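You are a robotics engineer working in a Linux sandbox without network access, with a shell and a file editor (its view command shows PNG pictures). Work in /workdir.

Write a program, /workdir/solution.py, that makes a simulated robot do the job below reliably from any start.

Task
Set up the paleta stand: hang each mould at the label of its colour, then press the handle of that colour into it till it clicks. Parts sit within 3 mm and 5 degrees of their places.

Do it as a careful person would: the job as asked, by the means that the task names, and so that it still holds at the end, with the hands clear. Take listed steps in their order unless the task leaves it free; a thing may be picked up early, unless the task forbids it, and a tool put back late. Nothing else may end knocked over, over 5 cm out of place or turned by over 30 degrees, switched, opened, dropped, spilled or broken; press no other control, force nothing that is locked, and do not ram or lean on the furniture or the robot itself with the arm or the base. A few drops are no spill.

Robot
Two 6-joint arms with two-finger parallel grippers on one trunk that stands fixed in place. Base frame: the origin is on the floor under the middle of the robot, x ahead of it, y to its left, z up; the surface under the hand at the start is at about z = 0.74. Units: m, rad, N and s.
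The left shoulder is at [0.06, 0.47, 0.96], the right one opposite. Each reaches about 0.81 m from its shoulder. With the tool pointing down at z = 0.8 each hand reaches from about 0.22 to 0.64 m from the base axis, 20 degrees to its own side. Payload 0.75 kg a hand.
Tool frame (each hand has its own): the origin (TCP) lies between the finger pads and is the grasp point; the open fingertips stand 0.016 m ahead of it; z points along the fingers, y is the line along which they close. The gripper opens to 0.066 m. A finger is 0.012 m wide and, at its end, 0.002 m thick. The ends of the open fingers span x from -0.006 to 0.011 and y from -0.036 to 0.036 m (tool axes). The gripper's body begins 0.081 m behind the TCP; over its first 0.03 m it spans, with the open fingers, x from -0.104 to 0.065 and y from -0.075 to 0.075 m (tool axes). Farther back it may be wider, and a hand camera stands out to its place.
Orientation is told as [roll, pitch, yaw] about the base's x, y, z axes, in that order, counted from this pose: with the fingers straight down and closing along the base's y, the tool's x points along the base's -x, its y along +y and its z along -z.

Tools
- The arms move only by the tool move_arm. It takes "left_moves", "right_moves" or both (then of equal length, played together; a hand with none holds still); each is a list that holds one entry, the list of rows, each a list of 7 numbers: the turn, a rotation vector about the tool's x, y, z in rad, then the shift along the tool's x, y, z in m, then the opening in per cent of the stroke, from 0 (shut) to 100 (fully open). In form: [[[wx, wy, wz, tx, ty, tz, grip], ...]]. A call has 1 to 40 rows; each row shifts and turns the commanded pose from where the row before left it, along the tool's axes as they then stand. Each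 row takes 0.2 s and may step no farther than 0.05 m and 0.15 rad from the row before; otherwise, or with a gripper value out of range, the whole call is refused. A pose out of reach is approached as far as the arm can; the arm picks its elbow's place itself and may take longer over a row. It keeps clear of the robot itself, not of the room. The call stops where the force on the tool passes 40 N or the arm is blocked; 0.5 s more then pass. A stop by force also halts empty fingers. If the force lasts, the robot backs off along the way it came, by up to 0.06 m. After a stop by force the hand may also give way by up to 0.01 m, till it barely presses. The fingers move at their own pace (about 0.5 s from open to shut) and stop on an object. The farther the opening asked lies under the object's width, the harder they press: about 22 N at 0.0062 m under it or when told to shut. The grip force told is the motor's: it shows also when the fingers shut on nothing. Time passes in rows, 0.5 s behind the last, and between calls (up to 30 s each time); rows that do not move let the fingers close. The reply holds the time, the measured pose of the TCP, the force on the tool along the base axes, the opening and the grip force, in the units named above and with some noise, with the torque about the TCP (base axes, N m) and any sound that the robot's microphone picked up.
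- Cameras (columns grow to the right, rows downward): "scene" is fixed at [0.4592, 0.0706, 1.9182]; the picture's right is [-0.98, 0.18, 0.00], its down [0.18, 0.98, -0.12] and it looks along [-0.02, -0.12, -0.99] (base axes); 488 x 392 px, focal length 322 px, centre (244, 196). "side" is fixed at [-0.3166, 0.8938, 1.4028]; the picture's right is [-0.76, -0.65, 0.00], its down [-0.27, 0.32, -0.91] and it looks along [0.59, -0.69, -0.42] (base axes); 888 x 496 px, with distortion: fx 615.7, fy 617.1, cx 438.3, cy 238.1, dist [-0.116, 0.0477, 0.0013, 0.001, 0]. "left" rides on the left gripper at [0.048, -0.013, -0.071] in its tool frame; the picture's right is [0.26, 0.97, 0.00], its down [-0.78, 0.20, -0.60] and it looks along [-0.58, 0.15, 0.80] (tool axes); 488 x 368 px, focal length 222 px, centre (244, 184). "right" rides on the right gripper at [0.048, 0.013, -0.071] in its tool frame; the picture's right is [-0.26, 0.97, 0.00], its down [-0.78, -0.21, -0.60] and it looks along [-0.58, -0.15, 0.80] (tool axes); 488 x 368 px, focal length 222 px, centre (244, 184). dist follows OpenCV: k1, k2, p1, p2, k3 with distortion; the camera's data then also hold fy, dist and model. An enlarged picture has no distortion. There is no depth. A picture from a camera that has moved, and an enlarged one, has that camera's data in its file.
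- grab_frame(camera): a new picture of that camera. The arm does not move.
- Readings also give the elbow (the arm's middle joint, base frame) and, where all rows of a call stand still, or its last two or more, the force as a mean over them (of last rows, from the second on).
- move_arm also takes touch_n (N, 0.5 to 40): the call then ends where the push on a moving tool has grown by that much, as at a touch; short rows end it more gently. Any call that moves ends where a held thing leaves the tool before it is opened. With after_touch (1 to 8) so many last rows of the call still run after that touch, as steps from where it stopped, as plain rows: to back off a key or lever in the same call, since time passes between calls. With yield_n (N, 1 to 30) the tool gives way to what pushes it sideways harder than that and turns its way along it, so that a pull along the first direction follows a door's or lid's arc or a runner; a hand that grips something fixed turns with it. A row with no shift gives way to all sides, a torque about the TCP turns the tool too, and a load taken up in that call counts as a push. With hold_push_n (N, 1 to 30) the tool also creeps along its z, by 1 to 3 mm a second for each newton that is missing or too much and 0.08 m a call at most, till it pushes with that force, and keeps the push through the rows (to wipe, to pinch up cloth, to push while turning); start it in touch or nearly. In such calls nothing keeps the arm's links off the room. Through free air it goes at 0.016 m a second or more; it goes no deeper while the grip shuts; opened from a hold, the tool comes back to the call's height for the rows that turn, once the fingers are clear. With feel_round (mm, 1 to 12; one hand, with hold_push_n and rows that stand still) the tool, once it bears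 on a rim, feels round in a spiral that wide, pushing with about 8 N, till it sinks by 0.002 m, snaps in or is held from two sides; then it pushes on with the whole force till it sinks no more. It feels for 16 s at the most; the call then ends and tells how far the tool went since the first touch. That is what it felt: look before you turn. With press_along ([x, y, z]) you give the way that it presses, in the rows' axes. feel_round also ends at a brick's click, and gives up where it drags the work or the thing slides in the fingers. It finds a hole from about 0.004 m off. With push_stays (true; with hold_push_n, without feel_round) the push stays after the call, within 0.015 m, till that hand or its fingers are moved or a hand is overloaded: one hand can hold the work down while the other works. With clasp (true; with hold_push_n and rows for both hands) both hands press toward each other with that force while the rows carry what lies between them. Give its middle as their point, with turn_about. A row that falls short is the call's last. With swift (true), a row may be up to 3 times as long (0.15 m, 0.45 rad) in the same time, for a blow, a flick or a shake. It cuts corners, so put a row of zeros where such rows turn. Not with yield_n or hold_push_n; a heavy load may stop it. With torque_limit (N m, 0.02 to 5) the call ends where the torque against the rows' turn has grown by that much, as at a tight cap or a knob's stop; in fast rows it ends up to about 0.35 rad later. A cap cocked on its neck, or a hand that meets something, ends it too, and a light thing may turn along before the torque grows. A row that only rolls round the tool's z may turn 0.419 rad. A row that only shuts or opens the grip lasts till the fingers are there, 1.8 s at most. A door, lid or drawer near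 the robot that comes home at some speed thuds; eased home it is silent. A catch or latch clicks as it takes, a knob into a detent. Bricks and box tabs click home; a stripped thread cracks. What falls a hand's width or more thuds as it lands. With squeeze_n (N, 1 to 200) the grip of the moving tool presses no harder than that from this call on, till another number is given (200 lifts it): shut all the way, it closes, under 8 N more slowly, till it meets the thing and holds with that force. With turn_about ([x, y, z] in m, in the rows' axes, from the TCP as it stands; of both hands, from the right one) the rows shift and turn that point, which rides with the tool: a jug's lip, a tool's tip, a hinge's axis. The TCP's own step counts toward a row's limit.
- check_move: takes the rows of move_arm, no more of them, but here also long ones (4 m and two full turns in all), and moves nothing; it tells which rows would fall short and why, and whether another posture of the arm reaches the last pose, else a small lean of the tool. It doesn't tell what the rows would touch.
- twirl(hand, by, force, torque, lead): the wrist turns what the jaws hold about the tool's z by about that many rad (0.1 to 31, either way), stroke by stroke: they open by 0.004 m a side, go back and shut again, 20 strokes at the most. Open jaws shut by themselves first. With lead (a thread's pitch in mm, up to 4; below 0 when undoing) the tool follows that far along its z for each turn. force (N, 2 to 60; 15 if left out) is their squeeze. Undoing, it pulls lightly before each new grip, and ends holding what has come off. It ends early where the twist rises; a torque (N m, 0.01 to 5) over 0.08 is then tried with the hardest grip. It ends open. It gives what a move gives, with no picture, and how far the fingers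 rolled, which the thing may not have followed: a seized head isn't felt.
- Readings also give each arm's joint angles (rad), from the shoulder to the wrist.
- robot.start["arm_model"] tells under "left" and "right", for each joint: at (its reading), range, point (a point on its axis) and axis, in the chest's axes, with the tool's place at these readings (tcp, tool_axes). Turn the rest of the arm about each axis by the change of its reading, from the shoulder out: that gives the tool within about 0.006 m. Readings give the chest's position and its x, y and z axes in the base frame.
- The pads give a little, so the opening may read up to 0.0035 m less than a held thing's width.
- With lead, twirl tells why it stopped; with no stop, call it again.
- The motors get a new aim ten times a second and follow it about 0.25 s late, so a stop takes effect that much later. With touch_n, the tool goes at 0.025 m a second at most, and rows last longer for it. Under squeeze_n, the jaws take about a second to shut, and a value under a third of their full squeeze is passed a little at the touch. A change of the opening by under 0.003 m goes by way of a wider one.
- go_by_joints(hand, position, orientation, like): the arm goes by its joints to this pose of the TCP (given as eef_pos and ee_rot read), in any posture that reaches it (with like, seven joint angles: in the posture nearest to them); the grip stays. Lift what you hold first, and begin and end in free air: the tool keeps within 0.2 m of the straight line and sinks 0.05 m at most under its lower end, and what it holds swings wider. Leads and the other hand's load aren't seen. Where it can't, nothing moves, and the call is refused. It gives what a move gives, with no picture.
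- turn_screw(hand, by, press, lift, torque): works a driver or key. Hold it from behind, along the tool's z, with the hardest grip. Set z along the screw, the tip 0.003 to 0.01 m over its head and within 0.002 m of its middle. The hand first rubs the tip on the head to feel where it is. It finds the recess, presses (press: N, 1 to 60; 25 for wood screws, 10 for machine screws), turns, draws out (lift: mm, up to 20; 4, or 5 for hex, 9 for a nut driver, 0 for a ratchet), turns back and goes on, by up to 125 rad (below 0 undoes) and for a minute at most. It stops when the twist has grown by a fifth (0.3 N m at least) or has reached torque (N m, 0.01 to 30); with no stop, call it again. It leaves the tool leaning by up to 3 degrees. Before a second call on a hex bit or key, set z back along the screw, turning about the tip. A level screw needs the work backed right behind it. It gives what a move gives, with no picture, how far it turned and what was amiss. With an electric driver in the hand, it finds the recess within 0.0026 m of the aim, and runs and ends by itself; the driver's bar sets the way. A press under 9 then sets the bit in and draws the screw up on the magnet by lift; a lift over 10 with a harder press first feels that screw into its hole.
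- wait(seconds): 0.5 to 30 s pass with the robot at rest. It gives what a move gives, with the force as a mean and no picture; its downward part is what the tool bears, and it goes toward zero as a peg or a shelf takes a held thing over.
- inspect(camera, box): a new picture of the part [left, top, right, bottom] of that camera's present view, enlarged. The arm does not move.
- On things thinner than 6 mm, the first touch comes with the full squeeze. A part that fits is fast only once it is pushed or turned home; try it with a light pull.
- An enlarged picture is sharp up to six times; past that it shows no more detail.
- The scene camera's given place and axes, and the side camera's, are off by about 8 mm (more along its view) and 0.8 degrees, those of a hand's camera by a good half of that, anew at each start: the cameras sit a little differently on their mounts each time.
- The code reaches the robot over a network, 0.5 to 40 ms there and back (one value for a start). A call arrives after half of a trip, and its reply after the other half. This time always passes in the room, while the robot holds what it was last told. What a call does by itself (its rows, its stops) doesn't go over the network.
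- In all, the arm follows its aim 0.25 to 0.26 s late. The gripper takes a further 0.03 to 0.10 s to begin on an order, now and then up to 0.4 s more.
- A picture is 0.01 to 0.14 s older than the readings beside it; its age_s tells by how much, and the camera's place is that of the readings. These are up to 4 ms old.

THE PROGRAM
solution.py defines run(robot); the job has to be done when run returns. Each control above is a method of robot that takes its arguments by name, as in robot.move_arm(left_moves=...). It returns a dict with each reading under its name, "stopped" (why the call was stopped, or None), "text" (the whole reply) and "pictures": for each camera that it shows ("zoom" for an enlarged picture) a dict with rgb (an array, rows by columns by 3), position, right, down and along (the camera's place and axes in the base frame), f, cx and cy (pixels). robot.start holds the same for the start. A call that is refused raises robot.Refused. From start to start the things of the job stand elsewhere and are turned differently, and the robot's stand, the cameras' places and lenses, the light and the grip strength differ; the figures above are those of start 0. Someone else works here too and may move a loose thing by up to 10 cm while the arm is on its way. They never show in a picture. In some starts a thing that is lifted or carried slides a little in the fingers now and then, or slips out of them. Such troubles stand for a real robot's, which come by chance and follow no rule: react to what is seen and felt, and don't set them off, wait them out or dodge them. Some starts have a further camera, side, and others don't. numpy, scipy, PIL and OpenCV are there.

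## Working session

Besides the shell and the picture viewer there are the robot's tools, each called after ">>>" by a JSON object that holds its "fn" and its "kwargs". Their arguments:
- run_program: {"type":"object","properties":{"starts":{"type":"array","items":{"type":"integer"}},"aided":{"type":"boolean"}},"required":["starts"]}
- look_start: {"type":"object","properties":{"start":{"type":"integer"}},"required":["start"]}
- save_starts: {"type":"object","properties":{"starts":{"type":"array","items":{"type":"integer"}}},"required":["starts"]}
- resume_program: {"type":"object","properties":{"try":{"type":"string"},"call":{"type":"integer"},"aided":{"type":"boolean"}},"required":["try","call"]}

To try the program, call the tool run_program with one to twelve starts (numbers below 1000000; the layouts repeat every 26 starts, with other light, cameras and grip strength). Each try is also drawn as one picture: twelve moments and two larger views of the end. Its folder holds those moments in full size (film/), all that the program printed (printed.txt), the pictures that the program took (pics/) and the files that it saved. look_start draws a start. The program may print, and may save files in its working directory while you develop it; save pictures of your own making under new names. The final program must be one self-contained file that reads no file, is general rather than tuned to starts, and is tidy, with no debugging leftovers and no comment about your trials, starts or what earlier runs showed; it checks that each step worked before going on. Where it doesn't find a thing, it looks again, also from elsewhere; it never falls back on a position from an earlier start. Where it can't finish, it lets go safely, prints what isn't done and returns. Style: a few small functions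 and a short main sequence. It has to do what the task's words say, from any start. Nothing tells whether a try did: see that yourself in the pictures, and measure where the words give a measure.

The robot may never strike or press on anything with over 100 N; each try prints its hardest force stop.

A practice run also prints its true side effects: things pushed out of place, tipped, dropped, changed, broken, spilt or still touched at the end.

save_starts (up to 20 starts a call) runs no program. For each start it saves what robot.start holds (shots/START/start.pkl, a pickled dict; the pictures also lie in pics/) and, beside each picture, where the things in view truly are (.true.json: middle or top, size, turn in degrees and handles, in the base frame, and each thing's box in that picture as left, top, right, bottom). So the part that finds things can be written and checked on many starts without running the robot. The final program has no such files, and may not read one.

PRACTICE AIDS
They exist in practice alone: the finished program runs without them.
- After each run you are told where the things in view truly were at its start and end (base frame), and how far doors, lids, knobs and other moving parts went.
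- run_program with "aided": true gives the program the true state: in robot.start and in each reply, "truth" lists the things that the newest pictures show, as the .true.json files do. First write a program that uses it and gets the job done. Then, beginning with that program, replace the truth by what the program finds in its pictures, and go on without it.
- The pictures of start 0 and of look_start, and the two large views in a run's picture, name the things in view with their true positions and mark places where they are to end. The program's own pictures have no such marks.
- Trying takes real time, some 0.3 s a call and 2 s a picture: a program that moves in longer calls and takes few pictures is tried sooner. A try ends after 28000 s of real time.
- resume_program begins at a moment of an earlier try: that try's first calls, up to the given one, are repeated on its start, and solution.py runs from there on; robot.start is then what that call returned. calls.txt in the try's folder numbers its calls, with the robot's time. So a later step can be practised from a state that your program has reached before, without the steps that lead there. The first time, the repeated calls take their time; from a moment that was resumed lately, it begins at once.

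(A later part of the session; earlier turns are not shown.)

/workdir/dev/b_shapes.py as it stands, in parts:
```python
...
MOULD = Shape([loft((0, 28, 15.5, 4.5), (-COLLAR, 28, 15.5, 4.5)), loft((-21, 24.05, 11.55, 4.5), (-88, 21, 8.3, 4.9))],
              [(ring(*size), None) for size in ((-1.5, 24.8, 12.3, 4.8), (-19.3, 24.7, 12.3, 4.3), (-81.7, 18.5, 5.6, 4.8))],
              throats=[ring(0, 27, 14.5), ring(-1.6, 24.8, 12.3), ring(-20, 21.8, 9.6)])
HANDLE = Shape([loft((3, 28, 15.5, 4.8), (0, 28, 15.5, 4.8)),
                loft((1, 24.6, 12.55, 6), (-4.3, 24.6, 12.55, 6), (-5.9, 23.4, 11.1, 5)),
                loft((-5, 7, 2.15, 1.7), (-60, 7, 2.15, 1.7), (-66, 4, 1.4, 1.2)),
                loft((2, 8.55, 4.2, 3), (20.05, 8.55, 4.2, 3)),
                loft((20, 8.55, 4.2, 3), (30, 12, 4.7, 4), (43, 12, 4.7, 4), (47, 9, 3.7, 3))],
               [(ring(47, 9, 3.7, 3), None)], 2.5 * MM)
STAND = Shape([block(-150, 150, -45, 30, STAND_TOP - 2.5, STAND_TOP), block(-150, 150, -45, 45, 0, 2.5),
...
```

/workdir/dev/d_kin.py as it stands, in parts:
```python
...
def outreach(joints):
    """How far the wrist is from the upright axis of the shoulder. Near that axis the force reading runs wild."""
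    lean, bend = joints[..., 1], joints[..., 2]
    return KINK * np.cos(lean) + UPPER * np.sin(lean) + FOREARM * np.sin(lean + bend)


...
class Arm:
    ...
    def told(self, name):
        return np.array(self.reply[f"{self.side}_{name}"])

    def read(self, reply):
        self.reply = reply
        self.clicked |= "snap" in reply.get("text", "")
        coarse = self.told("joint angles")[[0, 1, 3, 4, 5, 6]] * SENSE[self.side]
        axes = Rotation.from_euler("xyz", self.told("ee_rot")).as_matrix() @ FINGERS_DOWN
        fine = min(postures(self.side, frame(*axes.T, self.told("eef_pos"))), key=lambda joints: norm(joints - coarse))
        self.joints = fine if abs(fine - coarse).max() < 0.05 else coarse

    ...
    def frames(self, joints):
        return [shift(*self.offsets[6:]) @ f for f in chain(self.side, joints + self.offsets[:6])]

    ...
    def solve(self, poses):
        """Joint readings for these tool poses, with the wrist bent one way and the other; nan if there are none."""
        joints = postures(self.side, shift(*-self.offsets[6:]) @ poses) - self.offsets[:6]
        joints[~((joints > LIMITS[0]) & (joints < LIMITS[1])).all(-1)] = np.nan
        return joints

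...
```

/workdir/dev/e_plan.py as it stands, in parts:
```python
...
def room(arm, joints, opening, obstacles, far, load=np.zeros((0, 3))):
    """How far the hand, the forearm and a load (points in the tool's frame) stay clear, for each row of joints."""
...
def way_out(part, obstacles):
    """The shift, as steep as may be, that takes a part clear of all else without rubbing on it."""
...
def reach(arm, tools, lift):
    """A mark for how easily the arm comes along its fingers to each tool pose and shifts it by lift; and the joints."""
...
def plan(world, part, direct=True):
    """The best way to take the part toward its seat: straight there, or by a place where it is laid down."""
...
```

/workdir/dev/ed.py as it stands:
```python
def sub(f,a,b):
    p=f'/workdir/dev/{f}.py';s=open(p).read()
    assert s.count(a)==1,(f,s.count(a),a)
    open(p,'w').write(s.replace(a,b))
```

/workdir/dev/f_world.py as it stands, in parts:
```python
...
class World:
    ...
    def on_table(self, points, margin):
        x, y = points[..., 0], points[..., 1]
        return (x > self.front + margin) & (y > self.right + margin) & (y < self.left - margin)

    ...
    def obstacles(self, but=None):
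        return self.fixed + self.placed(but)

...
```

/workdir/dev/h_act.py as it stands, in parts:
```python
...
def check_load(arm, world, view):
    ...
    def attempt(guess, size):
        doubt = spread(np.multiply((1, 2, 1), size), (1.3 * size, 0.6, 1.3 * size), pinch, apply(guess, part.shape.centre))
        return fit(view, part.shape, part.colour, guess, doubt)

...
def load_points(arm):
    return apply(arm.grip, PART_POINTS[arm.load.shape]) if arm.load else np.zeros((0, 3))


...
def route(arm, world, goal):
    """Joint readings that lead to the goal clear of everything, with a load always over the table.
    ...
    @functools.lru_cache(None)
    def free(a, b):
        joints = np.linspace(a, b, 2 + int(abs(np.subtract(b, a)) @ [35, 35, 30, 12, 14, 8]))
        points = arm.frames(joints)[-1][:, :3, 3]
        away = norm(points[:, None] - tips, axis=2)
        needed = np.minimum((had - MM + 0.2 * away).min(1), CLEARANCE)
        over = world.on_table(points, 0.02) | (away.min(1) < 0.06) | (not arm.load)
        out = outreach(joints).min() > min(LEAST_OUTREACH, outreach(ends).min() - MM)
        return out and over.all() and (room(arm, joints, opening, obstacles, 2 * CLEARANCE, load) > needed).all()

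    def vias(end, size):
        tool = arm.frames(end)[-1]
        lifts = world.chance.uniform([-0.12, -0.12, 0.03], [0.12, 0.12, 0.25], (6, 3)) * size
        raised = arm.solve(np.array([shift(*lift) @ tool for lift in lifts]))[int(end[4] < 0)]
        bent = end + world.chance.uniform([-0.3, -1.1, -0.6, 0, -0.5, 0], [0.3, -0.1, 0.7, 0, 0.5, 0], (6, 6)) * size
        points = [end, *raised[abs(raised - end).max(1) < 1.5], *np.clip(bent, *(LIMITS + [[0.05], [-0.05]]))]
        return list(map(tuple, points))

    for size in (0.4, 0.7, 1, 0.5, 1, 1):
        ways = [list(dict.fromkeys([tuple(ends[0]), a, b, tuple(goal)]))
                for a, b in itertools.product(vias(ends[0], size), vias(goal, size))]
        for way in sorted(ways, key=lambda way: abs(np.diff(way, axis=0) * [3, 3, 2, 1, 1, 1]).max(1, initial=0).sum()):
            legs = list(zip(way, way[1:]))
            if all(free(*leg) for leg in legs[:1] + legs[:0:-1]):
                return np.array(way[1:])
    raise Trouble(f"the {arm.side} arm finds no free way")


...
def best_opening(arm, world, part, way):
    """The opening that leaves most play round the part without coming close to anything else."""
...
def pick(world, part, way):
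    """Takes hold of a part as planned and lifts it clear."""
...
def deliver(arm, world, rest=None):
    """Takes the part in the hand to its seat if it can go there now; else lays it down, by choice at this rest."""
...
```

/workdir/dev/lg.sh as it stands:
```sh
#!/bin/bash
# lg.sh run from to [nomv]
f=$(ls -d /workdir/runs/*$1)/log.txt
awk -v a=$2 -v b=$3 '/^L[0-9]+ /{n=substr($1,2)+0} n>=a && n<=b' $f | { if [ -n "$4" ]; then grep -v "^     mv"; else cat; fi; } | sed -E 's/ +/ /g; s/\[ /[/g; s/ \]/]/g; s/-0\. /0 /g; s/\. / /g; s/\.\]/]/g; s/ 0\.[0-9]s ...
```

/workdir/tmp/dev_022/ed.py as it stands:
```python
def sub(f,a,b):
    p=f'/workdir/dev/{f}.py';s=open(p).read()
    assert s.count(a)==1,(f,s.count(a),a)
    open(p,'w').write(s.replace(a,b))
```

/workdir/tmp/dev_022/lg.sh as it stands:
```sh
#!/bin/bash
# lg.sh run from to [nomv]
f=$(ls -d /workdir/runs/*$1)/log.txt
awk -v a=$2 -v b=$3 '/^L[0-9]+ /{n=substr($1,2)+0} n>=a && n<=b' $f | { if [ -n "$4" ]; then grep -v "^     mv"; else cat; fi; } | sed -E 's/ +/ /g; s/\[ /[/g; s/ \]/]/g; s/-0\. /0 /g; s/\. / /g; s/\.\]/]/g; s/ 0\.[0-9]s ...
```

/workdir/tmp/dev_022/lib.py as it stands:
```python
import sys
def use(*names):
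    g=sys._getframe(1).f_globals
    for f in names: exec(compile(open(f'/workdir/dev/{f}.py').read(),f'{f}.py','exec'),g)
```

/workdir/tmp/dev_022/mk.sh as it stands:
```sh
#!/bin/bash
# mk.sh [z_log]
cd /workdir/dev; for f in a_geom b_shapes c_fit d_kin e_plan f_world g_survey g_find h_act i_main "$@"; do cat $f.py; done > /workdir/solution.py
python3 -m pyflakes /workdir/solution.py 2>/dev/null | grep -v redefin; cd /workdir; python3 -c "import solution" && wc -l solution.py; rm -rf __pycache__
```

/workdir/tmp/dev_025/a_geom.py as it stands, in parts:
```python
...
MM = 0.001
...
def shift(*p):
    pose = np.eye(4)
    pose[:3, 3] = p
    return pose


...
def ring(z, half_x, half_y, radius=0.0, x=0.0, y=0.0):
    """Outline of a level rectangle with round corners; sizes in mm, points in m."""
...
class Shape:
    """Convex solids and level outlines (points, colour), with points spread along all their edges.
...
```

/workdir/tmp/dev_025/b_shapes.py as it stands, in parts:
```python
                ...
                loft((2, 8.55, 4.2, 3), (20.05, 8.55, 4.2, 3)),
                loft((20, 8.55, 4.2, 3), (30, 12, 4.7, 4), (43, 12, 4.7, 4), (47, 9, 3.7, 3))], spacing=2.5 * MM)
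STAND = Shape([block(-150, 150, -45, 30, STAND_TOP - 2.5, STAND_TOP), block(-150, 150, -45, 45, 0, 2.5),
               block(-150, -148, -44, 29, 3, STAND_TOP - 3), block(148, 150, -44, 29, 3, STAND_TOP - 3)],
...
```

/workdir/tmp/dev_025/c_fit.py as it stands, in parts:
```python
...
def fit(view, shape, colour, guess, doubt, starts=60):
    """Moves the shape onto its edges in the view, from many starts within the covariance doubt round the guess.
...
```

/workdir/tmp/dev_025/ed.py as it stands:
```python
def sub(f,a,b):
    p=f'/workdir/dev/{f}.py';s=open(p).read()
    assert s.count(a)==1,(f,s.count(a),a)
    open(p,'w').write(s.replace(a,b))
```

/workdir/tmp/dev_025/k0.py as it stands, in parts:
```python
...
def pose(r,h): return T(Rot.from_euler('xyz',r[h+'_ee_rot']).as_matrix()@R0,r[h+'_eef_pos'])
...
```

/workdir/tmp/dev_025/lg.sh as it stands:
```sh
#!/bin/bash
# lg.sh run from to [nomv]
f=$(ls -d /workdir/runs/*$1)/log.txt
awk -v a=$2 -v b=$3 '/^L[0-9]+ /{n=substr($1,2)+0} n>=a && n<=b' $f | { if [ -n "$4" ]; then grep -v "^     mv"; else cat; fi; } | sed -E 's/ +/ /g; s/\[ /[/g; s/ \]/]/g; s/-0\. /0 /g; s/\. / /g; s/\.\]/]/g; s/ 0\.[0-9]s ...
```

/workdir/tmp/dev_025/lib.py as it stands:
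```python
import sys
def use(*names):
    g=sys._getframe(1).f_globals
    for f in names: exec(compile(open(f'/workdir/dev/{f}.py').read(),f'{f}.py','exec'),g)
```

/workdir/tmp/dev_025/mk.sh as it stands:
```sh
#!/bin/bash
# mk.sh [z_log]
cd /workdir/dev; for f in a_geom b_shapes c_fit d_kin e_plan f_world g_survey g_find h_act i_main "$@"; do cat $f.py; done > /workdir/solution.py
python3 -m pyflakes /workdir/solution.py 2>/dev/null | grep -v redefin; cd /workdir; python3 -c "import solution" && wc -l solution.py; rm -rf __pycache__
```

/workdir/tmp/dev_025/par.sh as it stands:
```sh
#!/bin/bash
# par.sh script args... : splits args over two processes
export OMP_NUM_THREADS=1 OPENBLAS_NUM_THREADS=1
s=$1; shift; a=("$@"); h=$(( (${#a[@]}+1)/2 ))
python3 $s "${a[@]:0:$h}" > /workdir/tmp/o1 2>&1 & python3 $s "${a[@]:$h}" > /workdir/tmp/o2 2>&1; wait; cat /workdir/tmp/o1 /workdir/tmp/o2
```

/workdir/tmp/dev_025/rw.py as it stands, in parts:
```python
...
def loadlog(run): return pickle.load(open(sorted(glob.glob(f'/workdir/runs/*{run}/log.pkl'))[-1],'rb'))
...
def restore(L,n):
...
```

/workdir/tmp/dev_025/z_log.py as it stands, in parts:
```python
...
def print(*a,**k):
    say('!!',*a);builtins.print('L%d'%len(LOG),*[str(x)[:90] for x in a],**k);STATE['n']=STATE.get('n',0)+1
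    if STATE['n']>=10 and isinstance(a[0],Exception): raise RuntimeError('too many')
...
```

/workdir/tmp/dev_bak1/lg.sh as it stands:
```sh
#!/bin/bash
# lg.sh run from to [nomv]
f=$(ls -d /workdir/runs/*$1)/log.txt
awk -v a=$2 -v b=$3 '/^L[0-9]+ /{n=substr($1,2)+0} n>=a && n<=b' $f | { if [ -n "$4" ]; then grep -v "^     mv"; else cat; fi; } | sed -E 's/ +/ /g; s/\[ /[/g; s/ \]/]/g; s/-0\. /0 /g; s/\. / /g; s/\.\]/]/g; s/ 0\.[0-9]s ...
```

```bash
cd /workdir/dev; cp b_shapes.py /tmp/b_new.py; python3 - <<'EOF'
from ed import sub
sub('b_shapes','''[(ring(47, 9, 3.7, 3), None)], 2.5 * MM)''','''[], 2.5 * MM)''')
EOF
./par.sh t_det.py 1 3 5 7 17 25; cp /tmp/b_new.py b_shapes.py; cat c_fit.py
```

```text
1 26s st:0.79 gh:0.97(4 6 19 t1/5)
3 24s ho:0.77
5 26s wh:0.99(2 1 1 t12/2)
7 27s 
17 24s gh:0.94(-3 1 9 t100/105)
25 25s ym:1.00(1 0 -11 t85/90)


# ---------------------------------------------------------------- seeing

def ramp(value, low, high):
    return np.clip((value - low) / (high - low), 0, 1)


class View:
    """A picture, its camera's pose, and the things (shape, pose) that may hide others in it."""

    def __init__(self, picture, pose=None, hiders=()):
        self.pose = camera_pose(picture) if pose is None else pose
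        self.f, self.centre = picture["f"], np.array([picture["cx"], picture["cy"]]) - 0.5
        self.rgb = cv2.GaussianBlur(picture["rgb"].astype(np.float32) / 255, (0, 0), 0.7)
        self.size = np.array(self.rgb.shape[1::-1])
        self.hiders, self.masks = list(hiders), {}

    def mask(self, colour):
        """How much each pixel looks like that colour, from 0 to 1."""
        if colour not in self.masks:
            h, s, v = cv2.split(cv2.cvtColor(self.rgb, cv2.COLOR_RGB2HSV))

            def hue(middle, half, soft):
                return ramp(abs((h - middle + 180) % 360 - 180), half + soft, half)

            self.masks[colour] = {
                "green": lambda: hue(108, 22, 14) * ramp(s, 0.2, 0.35) * ramp(v, 0.06, 0.12),
                "pink": lambda: hue(336, 22, 14) * ramp(s, 0.12, 0.22) * ramp(v, 0.1, 0.18),
                "yellow": lambda: hue(51, 9, 5) * ramp(s + (h - 45) * 0.025 + 0.25 * ramp(v, 0.85, 0.97), 0.5, 0.62)
                * ramp(s, 0.2, 0.3) * ramp(v, 0.12, 0.2),
                "white": lambda: ramp(s, 0.3, 0.17) * ramp(v, 0.22, 0.34) * (1 - self.mask("teal")),
                "teal": lambda: hue(165, 30, 18) * ramp(s, 0.09, 0.16) * ramp(v, 0.1, 0.18),
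                "black": lambda: ramp(v, 0.36, 0.24),
            }[colour]().astype(np.float32)
        return self.masks[colour]

    def project(self, points):
        local = apply(inv(self.pose), points)
        return local[..., :2] / np.maximum(local[..., 2:], 1e-4) * self.f + self.centre

    def inside(self, pixels, margin=2):
        return ((pixels > margin) & (pixels < self.size - 1 - margin)).all(-1)

    def on_level(self, pixels, z):
        """Where the rays through these pixels meet the level plane at height z."""
        local = (np.asarray(pixels, float) - self.centre) / self.f
        ray = local @ self.pose[:3, :2].T + self.pose[:3, 2]
        return self.pose[:3, 3] + ray * (z - self.pose[2, 3]) / ray[..., 2:]

    def hidden(self, points, grow=1 * MM):
        hidden, eye = np.zeros(len(points), bool), self.pose[:3, 3]
        rays = unit(points - eye)
        for shape, pose in self.hiders:
            near = norm(np.cross(rays, apply(pose, shape.centre) - eye), axis=1) < shape.radius + grow
            if near.any():
                back = inv(pose)
                hidden[near] |= shape.first_hit(apply(back, eye), apply(back, points[near]), grow) < 0.995
        return hidden


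def camera_pose(picture):
    return frame(*(picture[k] for k in ("right", "down", "along", "position")))


def sample(image, pixels):
    pixels = pixels.astype(np.float32)
    return cv2.remap(image, pixels[..., 0], pixels[..., 1], cv2.INTER_LINEAR, borderMode=cv2.BORDER_REPLICATE)


def visible_edges(view, shape, pose):
    """Which edge points show in the view, a sideways step from each, and which of them are silhouette."""
    eye = apply(inv(pose), view.pose[:3, 3])
    ray = unit(shape.points - eye)
    f1, f2 = (shape.n1 * ray).sum(1), (shape.n2 * ray).sum(1)
    rim = f1 * f2 < 0
    crease = (np.maximum(f1, f2) < -0.15) & (((shape.n1 * shape.n2).sum(1) < 0.3) | (shape.tag >= 0))
    index = np.flatnonzero(rim | crease)
    side = np.cross(ray[index], shape.tangent[index])
    slant = norm(side, axis=1)
    side = unit(side) * np.sign((side * shape.outward[index]).sum(1))[:, None]
    points = shape.points[index]
    world = apply(pose, points)
    keep = (shape.first_hit(eye, points, -0.3 * MM) > 1) | ((shape.tag[index] >= 0) & shape.shows_inside(eye, points))
    keep &= view.inside(view.project(world)) & (slant > 0.25)
    keep[keep] = ~view.hidden(world[keep])
    index, side = index[keep], side[keep]
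    outer = rim[index] & np.isinf(shape.first_hit(eye, points[keep] + side * 1.2 * MM))
    return index, side, outer, shape.weight[index] * slant[keep]


def edge_marks(view, pixels, normal, tints, reach):
    """The four plainest edges across each of these outline pixels: how far off, how trusted, and what they count.

    An edge at which the pixel's own colour ends is trusted most; one without that colour counts less.
    """
    steps = np.arange(-reach - 3, reach + 4)
    line = pixels[:, None] + normal[:, None] * steps[:, None]
    rgb = np.sqrt(sample(view.rgb, line) + 0.02)
    slope = norm(rgb[:, 2:] - rgb[:, :-2], axis=2)
    trust = np.full((len(pixels), len(steps) - 6), 0.5)
    for tint in set(tints) - {None}:
        own = sample(view.mask(tint), line[tints == tint])
        inner, outer = (own[:, :-6] + own[:, 1:-5]) / 2, (own[:, 5:-1] + own[:, 6:]) / 2
        ends = (inner - outer).clip(0)
        trust[tints == tint] = 0.3 + 0.3 * ends + 0.1 * inner if tint == "white" else np.maximum(ends, 0.08 + 0.12 * inner)
    before, here, after = slope[:, 1:-3], slope[:, 2:-2], slope[:, 3:-1]
    sure = np.where(trust > 0.11, 1, 0.6)
    trust *= (here >= before) * (here > after) * ramp(here, 0.015, 0.08) * view.inside(line[:, 3:-3], 1)
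    offsets = steps[3:-3] + 0.5 * (after - before) / np.maximum(2 * here - before - after, 1e-6)
    best = np.argsort(-trust * (0.3 + here) * np.exp(-(steps[3:-3] / reach) ** 2), axis=1)[:, :4]
    return (np.take_along_axis(marks, best, 1) for marks in (offsets.clip(-reach, reach), trust, sure * (trust > 0.04)))


def outline(view, shape, pose, colour, reach):
    """For each visible edge point: how a turn and shift of the shape move it sideways in the picture,
    the edges that lie near it there, its weight, and whether an edge has to show there."""
    index, side, outer, weight = visible_edges(view, shape, pose)
    if not len(index):
        return np.zeros((0, 6)), *np.zeros((3, 0, 4)), weight, outer
    points = apply(pose, shape.points[index])
    pixels, ahead, beside = (view.project(points + step @ pose[:3, :3].T * MM) for step in (0 * side, shape.tangent[index], side))
    normal = unit(ahead - pixels)[:, ::-1] * [1, -1]
    normal *= np.sign(((beside - pixels) * normal).sum(1))[:, None]
    due = outer | (shape.tag[index] >= 0)
    tints = np.where(due, np.array([tint for _, tint in shape.outlines] + [colour], object)[shape.tag[index]], None)
    local = apply(inv(view.pose), points)
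    pull = np.c_[normal, -(normal * local[:, :2]).sum(1) / local[:, 2]] * view.f / local[:, 2:] @ view.pose[:3, :3].T
    slope = np.c_[np.cross(points - apply(pose, shape.centre), pull), pull]
    return slope, *edge_marks(view, pixels, normal, tints, reach), weight, due


class Fit(collections.namedtuple("Fit", "pose doubt found due")):
    """A pose, the doubt that is left about it, how much of its outline was found, and how much should be visible."""

    def share(self):
        return self.found / (self.due + 1)

    def score(self):
        return self.found - 0.8 * (self.due - self.found)


def tempered(found, centre, guess, doubt):
    """A fit counts for less against its guess the less of its outline was found."""
    learnt = inv(found.doubt) - inv(doubt)
    damping = inv(np.eye(6) + learnt @ spread(1.2, 1) * (0.2 + 5 * ramp(found.share(), 0.85, 0.5)) ** 2)
    left = inv(inv(doubt) + damping @ learnt)
    step = left @ damping @ inv(found.doubt) @ gap(guess @ centre, found.pose @ centre)
    return found._replace(pose=nudged(guess @ centre, step) @ inv(centre), doubt=(left + left.T) / 2)


def fit(view, shape, colour, guess, doubt, starts=60):
    """Moves the shape onto its edges in the view, from many starts within the covariance doubt round the guess.

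    A seventh unknown is how far blur has swollen the outline.
    """
    centre, stiff = shift(*shape.centre), block_diag(inv(doubt), 0.35 ** -2)
    scatter = np.random.default_rng(0).standard_normal((starts, 7)) @ np.linalg.cholesky(inv(stiff)).T
    middle = guess @ centre
    unsure = norm(np.std(scatter[:, :6], axis=0) * np.repeat([shape.radius / 2, 1], 3))
    reach = int(np.clip(2 * unsure * view.f / norm(middle[:3, 3] - view.pose[:3, 3]), 16, 45))
    for reach, count, blurs in ((reach, starts, (5, 3.5, 2.5, 1.7, 1.2)), (8, starts // 4, (3, 2, 1.4, 1)), (4, 1, (1.3, 1, 0.8))):
        slope, offsets, trust, counts, weight, due = outline(view, shape, middle @ inv(centre), colour, reach)
        slope, back, steps = np.c_[slope, due], np.r_[gap(middle, guess @ centre), 0], scatter[:max(count, 1)]
        size = np.sqrt(np.square(steps @ slope.T).sum(1) / (len(slope) + 1) + 1e-9)
        steps = steps * (np.linspace(0, 0.55 * reach, len(steps)) / size).clip(0, 4)[:, None]
        for blur in blurs:
            near = trust * np.exp(-0.5 * ((offsets - (steps @ slope.T)[..., None]) / blur) ** 2)
            target, best = (near ** 2 * offsets).sum(2) / ((near ** 2).sum(2) + 1e-12), near.max(2)
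            weighed = slope.T * (best * weight)[:, None] / (1 + blur ** 2)
            left = inv(weighed @ slope + stiff)
            steps = (left @ (weighed @ target[..., None] + (stiff @ back)[:, None]))[..., 0]
        k = (best @ weight - 0.12 * (((steps - back) @ stiff) * (steps - back)).sum(1)).argmax()
        middle = nudged(middle, steps[k, :6])
    found = (counts * (abs(offsets - (slope @ steps[k])[:, None]) < 1.5)).max(1, initial=0)
    return tempered(Fit(middle @ inv(centre), left[k, :6, :6], weight @ (found * due), weight @ due), centre, guess, doubt)
```

```bash
cd /workdir/dev; python3 - <<'EOF'
from ed import sub
sub('b_shapes','''(47, 9, 3.7, 3))],
               [(ring(47, 9, 3.7, 3), None)], 2.5 * MM)''','''(47, 9, 3.7, 3))], spacing=2.5 * MM)
CLOSE_UP = {MOULD: MOULD, HANDLE: Shape(HANDLE.solids, [(ring(47, 9, 3.7, 3), None)], 2.5 * MM)}''')
sub('h_act','''        return fit(view, part.shape, part.colour, guess, doubt)''','''        return fit(view, CLOSE_UP[part.shape], part.colour, guess, doubt)''')
EOF
sed -n '/^class Shape/,/^def /p' a_geom.py | head -60; cat t_load3.py; ./mk.sh z_log
```

```text
class Shape:
    """Convex solids and level outlines (points, colour), with points spread along all their edges.

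    Outlines inside a solid show through its throats, which are level rings.
    """

    def __init__(self, solids, outlines=(), spacing=3 * MM, throats=()):
        self.planes, self.throats, edges = [], throats, []
        for points in solids:
            hull = ConvexHull(points)
            self.planes.append(np.unique(hull.equations.round(6), axis=0))
            for face, others in enumerate(hull.neighbors):
                for k, other in enumerate(others):
                    n1, n2 = hull.equations[[face, other], :3]
                    if face < other and n1 @ n2 < 0.99999:
                        edges.append((*points[np.delete(hull.simplices[face], k)], n1, n2, unit(n1 + n2), -1))
        for tag, (points, _) in enumerate(outlines):
            for a, b in zip(points, np.roll(points, -1, axis=0)):
                edges.append((a, b, Z, Z, unit(np.cross(b - a, Z)), tag))
        rows = []
        for a, b, n1, n2, outward, tag in edges:
            count = int(np.ceil(norm(b - a) / spacing))
            rows += [[*(a + (b - a) * (i + 0.5) / count), *unit(b - a), *n1, *n2, *outward,
                      norm(b - a) / count / spacing, tag] for i in range(count)]
        rows = np.array(rows)
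        touched = sum((rows[:, :3] @ p[:, :3].T + p[:, 3]).max(1) < 0.1 * MM for p in self.planes)
        rows = rows[touched < 2]
        self.points, self.tangent, self.n1, self.n2, self.outward = np.split(rows[:, :15], 5, axis=1)
        self.weight, self.tag = rows[:, 15], rows[:, 16].astype(int)
        self.solids, self.outlines, self.corners = solids, outlines, np.vstack(solids)
        self.centre = (self.corners.min(0) + self.corners.max(0)) / 2
        self.radius = norm(self.corners - self.centre, axis=1).max()
        self.boxes = [((p.max(0) + p.min(0)) / 2, (p.max(0) - p.min(0)) / 2) for p in solids]

    def first_hit(self, eye, points, grow=0.0):
        """Where the rays from eye first meet the shape: 1 is at the points, inf is never."""
        first = np.full(len(points), np.inf)
        for planes in self.planes:
            slope = (points - eye) @ planes[:, :3].T
            t = -(planes[:, :3] @ eye + planes[:, 3] - grow) / np.where(slope == 0, 1e-12, slope)
            enter, leave = np.where(slope < 0, t, 0).max(1), np.where(slope >= 0, t, np.inf).min(1)
            first = np.where(enter < leave, np.minimum(first, enter), first)
        return first

    def shows_inside(self, eye, points):
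        seen = np.full(len(points), bool(self.throats))
        for corner in (throat.max(0) for throat in self.throats):
            there = points + (eye - points) * (corner[2] - points[:, 2:]) / (eye[2] - points[:, 2:])
            seen &= (abs(there) < corner - 0.5 * MM)[:, :2].all(1) | (points[:, 2] >= corner[2])
        return seen

    def distance(self, points):
        """Each point's distance from the boxes round the solids, below 0 inside."""
        least = np.inf
        for middle, half in self.boxes:
            beyond = abs(points - middle).T - half[:, None]
            least = np.minimum(least, np.sqrt(np.square(beyond.clip(0)).sum(0)) + beyond.max(0).clip(None, 0))
        return least


import os
exec(open('/workdir/dev/rw.py').read())
import time
RING=os.environ.get('RING')
if RING:
    H2=Shape(HANDLE.solids,[(ring(*eval(RING)),None)],2.5*MM)
    for k in ('points','tangent','n1','n2','outward','weight','tag','outlines'): setattr(HANDLE,k,getattr(H2,k))
rng=np.random.default_rng(1);R=[]
for run in sys.argv[1:]:
    L=loadlog(run)
    for n,r in enumerate(L):
        if not(r['load'] and 'handle' in r['load'] and r['truth']): continue
        t={t['name']:t for t in r['truth']}.get(r['load'].replace(' ',' paleta '))
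        P=r['tool']@r['grip']
        if t is None or t['tilt']>3 or P[2,2]<np.cos(rad(2.5)) or n%2: continue
        w,arm,v=restore(L,n);g0=arm.grip.copy();tip=shift(*FINGERTIP-5*MM*Z)
        for slide in (0,1):
            s=tip@shift(*(rng.normal(0,2.5,3)*[MM,0,MM]*slide))@turn(Y*rad(rng.choice([-8,8])*slide))@inv(tip)
            arm.grip=s@g0
            try: f=check_load(arm,w,v);sh=f.share()
            except Trouble: sh=0
            d=gap(r['tool']@g0,r['tool']@arm.grip)
            R.append((slide,np.degrees(norm(d[:3])),norm(d[3:])*1000,sh))
            if R[-1][1]>5 and os.environ.get('V'): print(run,n,r['load'],np.round(R[-1],1))
R=np.array(R)
for s in (0,1):
    Q=R[R[:,0]==s];print(s,len(Q),'deg',np.percentile(Q[:,1],[50,90,97]).round(1),'mm',np.percentile(Q[:,2],[50,90,97]).round(1),'bad',(Q[:,1]>4).sum(),'share',np.percentile(Q[:,3],[3,10,50]).round(2))
1791 solution.py
```

```bash
cd /workdir/dev; for x in "17 47 52" "23 77 82" "100 92 107" "126 107 112"; do set -- $x; echo "--- $1"; W=150 ./lg.sh 026_start$1 $2 $3 1; done
```

```text
--- 17
L47 l t169 d [0 0 0 0 0 0] load:85/87 d[0 0 0.1 0 0 -0] E[-5 10 -0] tilt 84/84 rel[1 3 0]
## let_go
L48 l t173 d [0 0 0 0 0 -0.1] bo:20/33 wm:86/86 E[-5 11 1] tilt 84/84
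## pick wm r-4 w56 p29^ [300.6 96.6 753.8]
L49 r t184 d [0.3 0.7 0.5 -5.7 2.1 -1.3] st:104/112 gm:55/62 pm:75/80 wm:80/84 E[-6 8 -1] tilt 84/84
!! the right arm finds no free way
## recover
L50 SURVEY le:127/127 st:480/494 ho:246/254 bo:340/340 gm:65/126 pm:77/124 ym:73/120 wm:92/92 gh:112/130 ph:131/134 yh:121/128 wh:115/119
## pick wm r-4 w56 p29^ [300.1 92.2 753]
L51 r t200 d [0.1 -0.1 0 0.3 0.3 0.9] st:130/138 gm:53/58 pm:74/78 ym:26/30 wm:83/87 E[-6 6 -0] tilt 84/84
L52 r t202 d [0 0.1 0.2 -3.1 0.6 -0.5] st:44/52 bo:38/49 wm:141/149 E[-6 6 -1] tilt 84/84
--- 23
L77 r t319 d [0 0.1 0 0.2 -0.8 0.1] st:45/67 ho:20/45 wm:22/36 wh:30/31 yh:62/72 E[3 -4 2] tilt 0/0
L78 r t321 d [0 0 -0.1 0.2 -0.3 0.1] st:28/55 ho:15/40 wm:28/33 wh:28/29 yh:64/73 E[3 -4 2] tilt 0/0
L79 r t324 d [0 0 0 0 0 0] st:34/37 ho:14/41 load:55/55 d[0 -0.3 -0.1 -0.4 0.1 0.5] E[4 -3 1] tilt 0/0 rel[4 0 0]
## press
!! the right arm finds no free way
## recover
L80 SURVEY le:110/110 st:314/318 ho:113/125 bo:302/329 pm:76/112 ym:67/114 wm:70/112 gh:65/65 ph:126/132 wh:130/130
L81 r t325 d [0 0 0 0 0 0] st:37/37 ho:13/35 load:54/54 d[0 -0.1 0 -0.1 0 0.1] E[3 -3 0] tilt 1/1 rel[1 0 -1]
## press
L82 r t329 d [0.1 0.2 0.4 -0.1 0.6 -0.8] ym:76/96 st:120/133 load:53/56 d[0.1 0.4 -0.1 0.2 -0.1 0.4] E[3 -1 -0] tilt 1/1 rel[1 2 -1]
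--- 100
L92 r t324 d [0 -0.1 0.1 -0.5 -0.1 0.4] ho:47/51 ym:60/67 yh:44/45 wh:126/127 st:126/132 load:118/131 d[0.2 -0.1 0.1 0 0 -0.1] E[-7 0 2] tilt 0/0 rel[
## let_go
L93 r t329 d [0 -0.1 0 -0.1 -0.2 -0.3] st:131/145 ho:58/63 ym:85/99 yh:42/42 wh:128/128 wm:91/112 wm:92/112 E[-7 1 1] tilt 0/0
## pick gh r-1 w24 p52v [396.8 -622.2 753]
L94 r t332 d [-0.1 -0.2 0.2 1.2 -0.7 -0.1] ho:37/43 ph:101/105 gh:33/123 gh:31/128 [gh 116/122 m115] E[-7 -1 -0] tilt 106/105 2.5s
!! the green handle is not where it was
## recover
L95 SURVEY le:134/134 st:346/365 ho:160/164 bo:278/328 bo:277/328 gm:86/106 pm:105/107 ym:104/109 wm:109/111 ph:120/125 yh:63/63 wh:126/130
## peek
L96 r t341 d [-0.1 0 0 -0.2 -0.1 -0.6] ho:55/67 gh:125/130 ph:47/47 E[-7 -1 -0] tilt 106/105
 examined gh gh:124/130
## pick ph r-6 w24 p82v [493 -490.7 758.5]
L97 r t346 d [0 0.1 -0.2 -0.9 -0.1 -0.3] ph:93/93 E[-7 -1 0] tilt 106/105
L98 r t347 d [0 0 0 0 0.1 0] ph:88/93 E[-7 -1 0] tilt 106/105
L99 r t350 d [0 0 0 0 -0.1 0.1] ph:89/91 E[-7 -1 0] tilt 106/105
L100 r t351 d [0 0 0 0.2 0 0.1] ph:87/90 E[-7 -1 0] tilt 106/105
L101 r t353 d [0 0 0 0.2 0.3 0.1] ph:86/87 E[-7 -1 0] tilt 106/105
L102 r t355 d [0 0 0 0 0 0] load:76/76 d[-0.1 0.3 -0.2 0.4 -0.1 -0.6] E[-7 0 0] tilt 106/106 rel[0 0 -0]
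## press
!! the right arm finds no free way
## recover
L103 SURVEY le:134/134 st:345/365 ho:96/96 bo:276/328 bo:274/328 gm:85/106 pm:105/107 ym:106/109 wm:107/110 gh:105/116 yh:28/28 wh:124/130
L104 r t357 d [0 0 0 0 0 0] load:74/76 d[-0.1 -0.1 0 0 -0.1 0] E[-7 0 -1] tilt 106/106 rel[0 0 -1]
## press
!! the right arm finds no free way
## recover
L105 SURVEY le:134/134 st:345/365 ho:96/96 bo:274/328 bo:274/328 gm:87/106 pm:105/107 ym:103/109 wm:108/110 gh:105/116 yh:28/28 wh:124/130
L106 r t360 d [0 0.1 0 -0.2 0 0.1] ho:39/40 wh:28/31 load:72/76 d[0 -0.1 0.1 0 0 0] E[-7 0 -0] tilt 106/106 rel[0 0 -1]
## press
L107 r t366 d [0 0 0 0 0 0] load:76/82 d[0.1 -4.2 0 -0.4 0 2.3] E[-8 4 1] tilt 4/4 rel[-2 4 1]
--- 126
L107 r t359 d [0 0 0 0 0 0] load:81/81 d[-0.1 -0.2 0.1 0 0 0.1] E[-4 -2 -0] tilt 1/0 rel[0 1 -1]
L108 r t360 d [0 0 0 0 0 0] load:80/81 d[-0.1 0.1 0 0 0 0.1] E[-3 -2 0] tilt 1/0 rel[1 0 -0]
L109 r t363 d [0 0 0 0 0 0] pm:33/36 load:80/81 d[-0.1 0 0 0 0.1 -0.1] E[-3 -4 0] tilt 1/1 rel[1 -1 -0]
## let_go
L110 r t371 d [0.1 0 0 0.4 0.2 -0.3] st:31/39 pm:21/38 gh:61/62 E[-4 -3 -1] tilt 0/0
## pick ph r-6 w24 p82v [496 -493.9 758.3]
!! the right arm finds no free way
## recover
L111 SURVEY le:135/135 st:343/360 ho:218/224 bo:315/328 pm:110/111 ym:103/111 wm:110/112 gh:60/60 ph:112/124 yh:64/65 wh:124/133
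## pick yh r2 w24 p0v [280.7 -410.3 818.5]
L112 r t384 d [-0.3 0.4 -0.1 -2.4 0.4 -0.4] st:161/163 ho:202/214 ym:86/86 wm:86/86 wh:60/66 yh:72/72 E[-4 -3 3] tilt 1/0
```

```bash
cd /workdir/dev; cat > t_route.py <<'EOF'
exec(open('/workdir/dev/rw.py').read())
import time
np.set_printoptions(precision=2,suppress=True,linewidth=200)
class Done(Exception): pass
def travel(arm,world,goal):
    ok=0;t0=time.time()
    for k in range(8):
        try: route(arm,world,goal);ok+=1
        except Trouble: pass
    ends=np.array([arm.joints,goal])
    print(' ok',ok,'%.1fs'%((time.time()-t0)/8),'q',arm.joints,'->',goal,'room',room(arm,ends,max(arm.opening,arm.told('opening')),world.obstacles(),0.04,load_points(arm))*1000,'out',outreach(ends))
    raise Done
for run,n in (('026_start100',102),('026_start23',79)):
    L=loadlog(run);w,arm,v=restore(L,n);arm.deliveries=0
    for p in w.parts: p.troubles=0
    arm.opening=0
    try: deliver(arm,w)
    except Done: pass
L=loadlog('026_start17');w,arm,v=restore(L,49);p=w.moulds['white'];way=plan(w,p)
arm.opening=best_opening(arm,w,p,way)
try: travel(arm,w,reach(arm,(p.pose@way.grasp)[None],way_out(p,w.obstacles(p)))[1][0,0])
except Done: pass
L=loadlog('026_start126');w,arm,v=restore(L,110);p=w.handles['pink'];way=plan(w,p)
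try: pick(w,p,way)
except Done: pass
EOF
python3 t_route.py
```

```text
 ok 8 0.6s q [ 0.11  0.89  1.13 -0.21  1.47 -0.64] -> [ 1.27  0.45  1.82 -1.52  1.41  2.18] room [11.62 40.  ] out [0.54 0.41]
 ok 0 0.3s q [ 0.47  0.22  1.87  0.33  1.05 -1.56] -> [ 0.83  0.63  0.89  0.12  1.4  -0.36] room [18.24 40.  ] out [0.38 0.53]
 ok 0 0.7s q [ 0.93  0.32  2.08  1.78  0.46 -2.19] -> [ 0.97  0.67  1.9   2.14  0.5  -2.57] room [40.   15.08] out [0.35 0.39]
 ok 6 1.4s q [ 1.37  0.84  1.48 -1.46  1.48  2.23] -> [ 0.13  0.93  1.03 -0.19  1.52 -0.63] room [25.76  7.89] out [0.48 0.55]
```

```bash
cd /workdir/dev; python3 - <<'EOF'
s=open('t_route.py').read()
s=s.replace("    raise Done\n","""    if ok==0:
        J=np.linspace(arm.joints,goal,12);T=arm.frames(J)[-1][:,:3,3]
        print('  tips',T[0],T[-1],'front',world.front,world.right,'ontable',world.on_table(T,0.02)*1)
        op=max(arm.opening,arm.told('opening'))
        print('  room',room(arm,J,op,world.obstacles(),0.04,load_points(arm))*1000)
        for k,o in enumerate(world.obstacles()):
            r=room(arm,J,op,[o],0.04,load_points(arm))*1000
            if r.min()<25: print('   ',k,r.round(0))
    raise Done
""")
open('t_route.py','w').write(s)
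EOF
python3 t_route.py
```

```text
 ok 8 0.8s q [ 0.11  0.89  1.13 -0.21  1.47 -0.64] -> [ 1.27  0.45  1.82 -1.52  1.41  2.18] room [11.62 40.  ] out [0.54 0.41]
 ok 0 0.3s q [ 0.47  0.22  1.87  0.33  1.05 -1.56] -> [ 0.83  0.63  0.89  0.12  1.4  -0.36] room [18.24 40.  ] out [0.38 0.53]
  tips [ 0.39 -0.25  0.9 ] [ 0.43 -0.03  0.99] front 0.20500000000000004 -0.6299999999999998 ontable [1 1 1 1 1 1 1 1 1 1 1 1]
  room [18.24  8.18 -0.71 18.67 17.19 16.03 19.68 17.48 19.05 24.71 32.25 40.  ]
    10 [40. 40. 40. 32. 17. 16. 23. 30. 38. 40. 40. 40.]
    11 [18.  8. -1. 19. 40. 40. 40. 40. 40. 40. 40. 40.]
    15 [40. 40. 40. 40. 40. 40. 40. 40. 29. 25. 32. 40.]
    16 [40. 40. 40. 40. 36. 23. 20. 17. 19. 25. 39. 40.]
 ok 0 0.9s q [ 0.93  0.32  2.08  1.78  0.46 -2.19] -> [ 0.97  0.67  1.9   2.14  0.5  -2.57] room [40.   15.08] out [0.35 0.39]
  tips [ 0.28 -0.02  0.89] [0.29 0.02 0.79] front 0.19500000000000003 -0.6249999999999998 ontable [1 1 1 1 1 1 1 1 1 1 1 1]
  room [40.   40.   40.   40.   40.   35.74 28.89 23.08 19.27 18.62 15.76 15.08]
    1 [40. 40. 40. 40. 40. 36. 29. 23. 19. 19. 17. 17.]
    10 [40. 40. 40. 40. 40. 40. 40. 34. 26. 20. 16. 15.]
    16 [40. 40. 40. 40. 40. 40. 40. 40. 40. 36. 28. 20.]
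 ok 6 1.3s q [ 1.37  0.84  1.48 -1.46  1.48  2.23] -> [ 0.13  0.93  1.03 -0.19  1.52 -0.63] room [25.76  7.89] out [0.48 0.55]
```

```bash
cd /workdir/dev; python3 - <<'EOF'
s=open('t_route.py').read()
s=s.replace("    raise Done\n","""    if ok==0:
        for end in ends:
          for v in (Z,Z+X*.5,Z-X*.5,Z+Y*.5,Z-Y*.5):
            J=arm.solve(np.array([shift(*v*h)@arm.frames(end)[-1] for h in np.arange(0,.13,.015)]))[int(end[4]<0)]
            print(v,room(arm,np.nan_to_num(J),op,world.obstacles(),0.04,load_points(arm)).round(3)*1000*(1+0*J[:,0]))
    raise Done
""")
exec(s)
EOF
```

```text
 ok 8 0.6s q [ 0.11  0.89  1.13 -0.21  1.47 -0.64] -> [ 1.27  0.45  1.82 -1.52  1.41  2.18] room [11.62 40.  ] out [0.54 0.41]
 ok 0 0.3s q [ 0.47  0.22  1.87  0.33  1.05 -1.56] -> [ 0.83  0.63  0.89  0.12  1.4  -0.36] room [18.24 40.  ] out [0.38 0.53]
  tips [ 0.39 -0.25  0.9 ] [ 0.43 -0.03  0.99] front 0.20500000000000004 -0.6299999999999998 ontable [1 1 1 1 1 1 1 1 1 1 1 1]
  room [18.24  8.18 -0.71 18.67 17.19 16.03 19.68 17.48 19.05 24.71 32.25 40.  ]
    10 [40. 40. 40. 32. 17. 16. 23. 30. 38. 40. 40. 40.]
    11 [18.  8. -1. 19. 40. 40. 40. 40. 40. 40. 40. 40.]
    15 [40. 40. 40. 40. 40. 40. 40. 40. 29. 25. 32. 40.]
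    16 [40. 40. 40. 40. 36. 23. 20. 17. 19. 25. 39. 40.]
[0. 0. 1.] [18. 18. 21. 27. 38. 40. 40. 40. 40.]
[0.5 0.  1. ] [18. 11.  7. 17. 32. 40. 40. 40. 40.]
[-0.5  0.   1. ] [18. 11.  6. 17. 32. 40. 40. 40. 40.]
[0.  0.5 1. ] [18. 18. 20. 26. 37. 40. 40. 40. 40.]
[ 0.  -0.5  1. ] [18. 19. 20. 27. 38. 40. 40. 40. 40.]
[0. 0. 1.] [40. 40. 40. 40. 40. 40. nan nan nan]
[0.5 0.  1. ] [40. 40. 40. 40. nan nan nan nan nan]
[-0.5  0.   1. ] [40. 40. 40. 40. 40. 40. 40. 40. 40.]
[0.  0.5 1. ] [40. 40. 40. nan nan nan nan nan nan]
[ 0.  -0.5  1. ] [40. 40. 40. 40. 40. 40. 40. 40. 40.]
 ok 0 0.7s q [ 0.93  0.32  2.08  1.78  0.46 -2.19] -> [ 0.97  0.67  1.9   2.14  0.5  -2.57] room [40.   15.08] out [0.35 0.39]
  tips [ 0.28 -0.02  0.89] [0.29 0.02 0.79] front 0.19500000000000003 -0.6249999999999998 ontable [1 1 1 1 1 1 1 1 1 1 1 1]
  room [40.   40.   40.   40.   40.   35.74 28.89 23.08 19.27 18.62 15.76 15.08]
    1 [40. 40. 40. 40. 40. 36. 29. 23. 19. 19. 17. 17.]
    10 [40. 40. 40. 40. 40. 40. 40. 34. 26. 20. 16. 15.]
    16 [40. 40. 40. 40. 40. 40. 40. 40. 40. 36. 28. 20.]
[0. 0. 1.] [40. 40. 40. 40. 40. 40. 40. 40. 40.]
[0.5 0.  1. ] [40. 40. 40. 40. 40. 40. 40. 40. 40.]
[-0.5  0.   1. ] [40. 40. 40. 40. 40. 40. 40. 40. 40.]
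[0.  0.5 1. ] [40. 40. 40. 40. 40. 40. 40. 40. 40.]
[ 0.  -0.5  1. ] [40. 40. 40. 40. 40. 40. 40. 40. 40.]
[0. 0. 1.] [15. 17. 21. 29. 40. 40. 40. 40. 40.]
[0.5 0.  1. ] [15. 11. 18. 22. 31. 37. 40. 40. 40.]
[-0.5  0.   1. ] [15. 12.  8. 16. 20. 31. 35. 40. 40.]
[0.  0.5 1. ] [15. 18. 21. 29. 40. 40. 40. 40. 40.]
[ 0.  -0.5  1. ] [15. 17. 21. 29. 40. 40. 40. 40. 40.]
 ok 6 1.4s q [ 1.37  0.84  1.48 -1.46  1.48  2.23] -> [ 0.13  0.93  1.03 -0.19  1.52 -0.63] room [25.76  7.89] out [0.48 0.55]
```

```bash
cd /workdir/dev; python3 - <<'EOF'
from ed import sub
sub('h_act','''    def free(a, b):
''','''    def free(a, b, widening):
''')
sub('h_act','''(had - MM + 0.2 * away)''','''(had - MM + widening * away)''')
sub('h_act','''        lifts = world.chance.uniform([-0.12, -0.12, 0.03], [0.12, 0.12, 0.25], (6, 3)) * size
''','''        lifts = [0.15 * Z * size, *world.chance.uniform([-0.12, -0.12, 0.03], [0.12, 0.12, 0.25], (6, 3)) * size]
''')
sub('h_act','''    for size in (0.4, 0.7, 1, 0.5, 1, 1):
''','''    for widening, size in itertools.product((0.2, 0.1, 0.05), (0.4, 0.7, 1)):
''')
sub('h_act','''free(*leg) for''','''free(*leg, widening) for''')
s=open('t_route.py').read()
EOF
python3 t_route.py | grep ok; for x in "70 96 108" "8 73 78" "8 89 98"; do set -- $x; echo "--- $1"; W=170 ./lg.sh 026_start$1 $2 $3 1; done
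```

```text
 ok 8 0.7s q [ 0.11  0.89  1.13 -0.21  1.47 -0.64] -> [ 1.27  0.45  1.82 -1.52  1.41  2.18] room [11.62 40.  ] out [0.54 0.41]
 ok 7 0.7s q [ 0.47  0.22  1.87  0.33  1.05 -1.56] -> [ 0.83  0.63  0.89  0.12  1.4  -0.36] room [18.24 40.  ] out [0.38 0.53]
 ok 8 0.5s q [ 0.93  0.32  2.08  1.78  0.46 -2.19] -> [ 0.97  0.67  1.9   2.14  0.5  -2.57] room [40.   15.08] out [0.35 0.39]
 ok 8 1.9s q [ 1.37  0.84  1.48 -1.46  1.48  2.23] -> [ 0.13  0.93  1.03 -0.19  1.52 -0.63] room [25.76  7.89] out [0.48 0.55]
--- 70
L96 r t343 d [0 0 0 0 0 0.3] ho:18/23 bo:24/27 ym:22/23 wm:91/91 ph:30/38 st:171/174 load:45/50 d[0 0.2 0.4 0.1 -0.1 -0.1] E[-7 -3 -2] tilt 0/1 rel[1 1 -2]
## let_go
L97 r t350 d [-0.1 0 0 0.1 -0.3 -0.1] st:229/230 ho:23/26 bo:20/27 wm:92/94 ph:61/63 yh:42/43 E[-8 -3 -0] tilt 0/0
## pick wh r-3 w9 p90^ [436.6 -457.2 762.2]
L98 r t354 d [0 0 -0.1 -0.9 1.1 -1.1] ho:93/112 wh:43/111 wh:86/122 [wh 91/124 m62] E[-11 -5 6] tilt 96/90 4.1s
!! the white handle is not where it was
## recover
L99 SURVEY le:134/134 st:382/386 ho:196/201 bo:335/337 wm:106/108 gh:60/61 ph:61/61 yh:61/61 wh:103/110
## pick wh r-7 w9 p90v> [437.1 -458 760.8]
L100 r t364 d [-0.3 -0.1 0.5 0.6 -2.2 0.4] ho:91/101 wh:131/136 E[-10 -4 1] tilt 92/90
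L101 r t366 d [0.1 -0.2 -0.1 0.9 -0.6 1.3] ho:33/61 wh:113/129 E[-10 -4 -0] tilt 92/90
L102 r t368 d [0 0 0 0.3 0.1 0.1] ho:31/45 wh:112/127 E[-10 -4 -0] tilt 92/90
L103 r t370 d [0 0 0 0 -0.1 -0.2] ho:30/34 wh:96/128 wh:119/128 E[-10 -4 -0] tilt 90/90
!! the white handle is not where it was
## recover
L104 SURVEY le:134/134 st:381/386 ho:196/201 bo:336/337 wm:106/108 gh:60/61 ph:61/61 yh:61/61 wh:99/113
## pick wh r-7 w9 p90v> [438.6 -459.3 755.7]
L105 r t378 d [0 0.5 -0.1 0.7 0.8 0.3] ho:117/124 wh:130/131 E[-11 -4 0] tilt 90/90
L106 r t380 d [0 0.1 0 -0.1 -1 1.4] ho:52/57 wh:116/129 E[-11 -4 1] tilt 90/90
L107 r t382 d [0 0.1 -0.1 -0.3 0 -0.4] ho:39/42 wh:122/129 E[-11 -4 1] tilt 90/90
L108 r t384 d [0 0 0 -0.1 0.1 -0.1] ho:28/30 wh:121/126 E[-11 -4 1] tilt 90/90
--- 8
L73 r t267 d [-0.6 0.1 -0.4 -1 -2.5 -2] ho:61/86 gh:106/122 E[-9 6 2] tilt 111/110
L74 r t268 d [-0.1 -0.1 0.3 -1 0 -0.7] ho:68/84 gh:88/106 gh:89/106 E[-9 6 2] tilt 111/110
L75 r t270 d [0 -0.1 0.1 -0.6 -0.2 -0.1] ho:57/68 gh:74/94 gh:77/96 [gh 0/0 m-3] E[-9 5 2] tilt 111/110 3.4s
!! something is in the right hand's way
## recover
L76 SURVEY le:113/113 st:302/310 ho:213/230 bo:330/337 gm:99/113 pm:97/113 ym:100/112 wm:99/110 gh:88/91 ph:133/134 yh:136/136 wh:114/114
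## pick ph r-8 w14 p119^> [597.9 -431.9 759.2]
L77 r t294 d [0.1 -0.2 -0.2 1.7 -0.8 -0.7] ho:157/170 gh:86/99 yh:50/105 wh:130/132 ph:125/128 E[-9 4 1] tilt 106/105
L78 r t295 d [0 -0.1 0 0.4 -0.9 -0] ho:74/77 gh:27/35 wh:91/113 ph:112/116 E[-9 4 0] tilt 106/105
--- 8
L89 r t326 d [0 0 0 0.2 -0.2 0.2] gh:18/20 wh:44/47 ph:98/116 ph:99/116 E[-9 4 1] tilt 105/105
L90 r t328 d [0 0 0 -0.1 -0.1 -0.1] wh:43/46 ph:86/106 ph:86/107 E[-9 4 1] tilt 105/105
L91 r t330 d [0 0 0 0 0 0] ho:21/21 gh:30/34 load:54/58 d[0.2 0 -0.7 -1.1 0.4 -0.8] E[-9 4 0] tilt 105/105 rel[-1 -2 0]
## press
!! the right arm was stopped: stopped in row 7 (right hand): the held thing left the tool; the commanded pose is now the measured one
## recover
L92 SURVEY le:112/113 st:301/310 ho:213/230 bo:331/337 gm:98/113 pm:97/113 ym:102/113 wm:101/111 gh:89/91 [ph 100/105 m99] yh:135/136 wh:113/115
## peek
L93 r t345 d [0.3 0.2 0 -2.2 1 0.2] ho:52/62 gh:61/66 ph:129/130 E[-9 5 1] tilt 106/105
 examined ph ph:130/130
## pick yh r-7 w9 p90v> [555.8 -240.7 756.4]
L94 r t348 d [0 0.2 -0.1 -0.5 -1.6 0.4] st:161/164 ho:20/24 wm:56/56 wh:32/32 yh:102/119 E[-8 5 2] tilt 90/90
L95 r t349 d [0 0 0 0.7 0.1 1.2] st:40/43 ho:18/25 wh:31/31 yh:50/108 yh:111/128 E[-8 3 1] tilt 90/90
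!! the yellow handle is not where it was
## recover
L96 SURVEY le:112/113 st:302/309 ho:215/230 bo:332/337 gm:98/113 pm:98/113 ym:102/113 wm:100/111 gh:90/92 ph:100/105 yh:132/133 wh:114/114
## pick wh r-8 w14 p90v> [561.6 -360.7 757.8]
L97 r t360 d [0.2 0 0.2 -0.9 -0.3 -2.4] ho:133/167 ph:97/100 yh:86/88 wh:123/128 E[-8 4 -0] tilt 105/105
L98 r t361 d [0 -0.1 -0.1 1 -0.4 0.1] ho:72/98 ph:22/23 yh:30/37 wh:103/107 E[-8 4 -0] tilt 105/105
```

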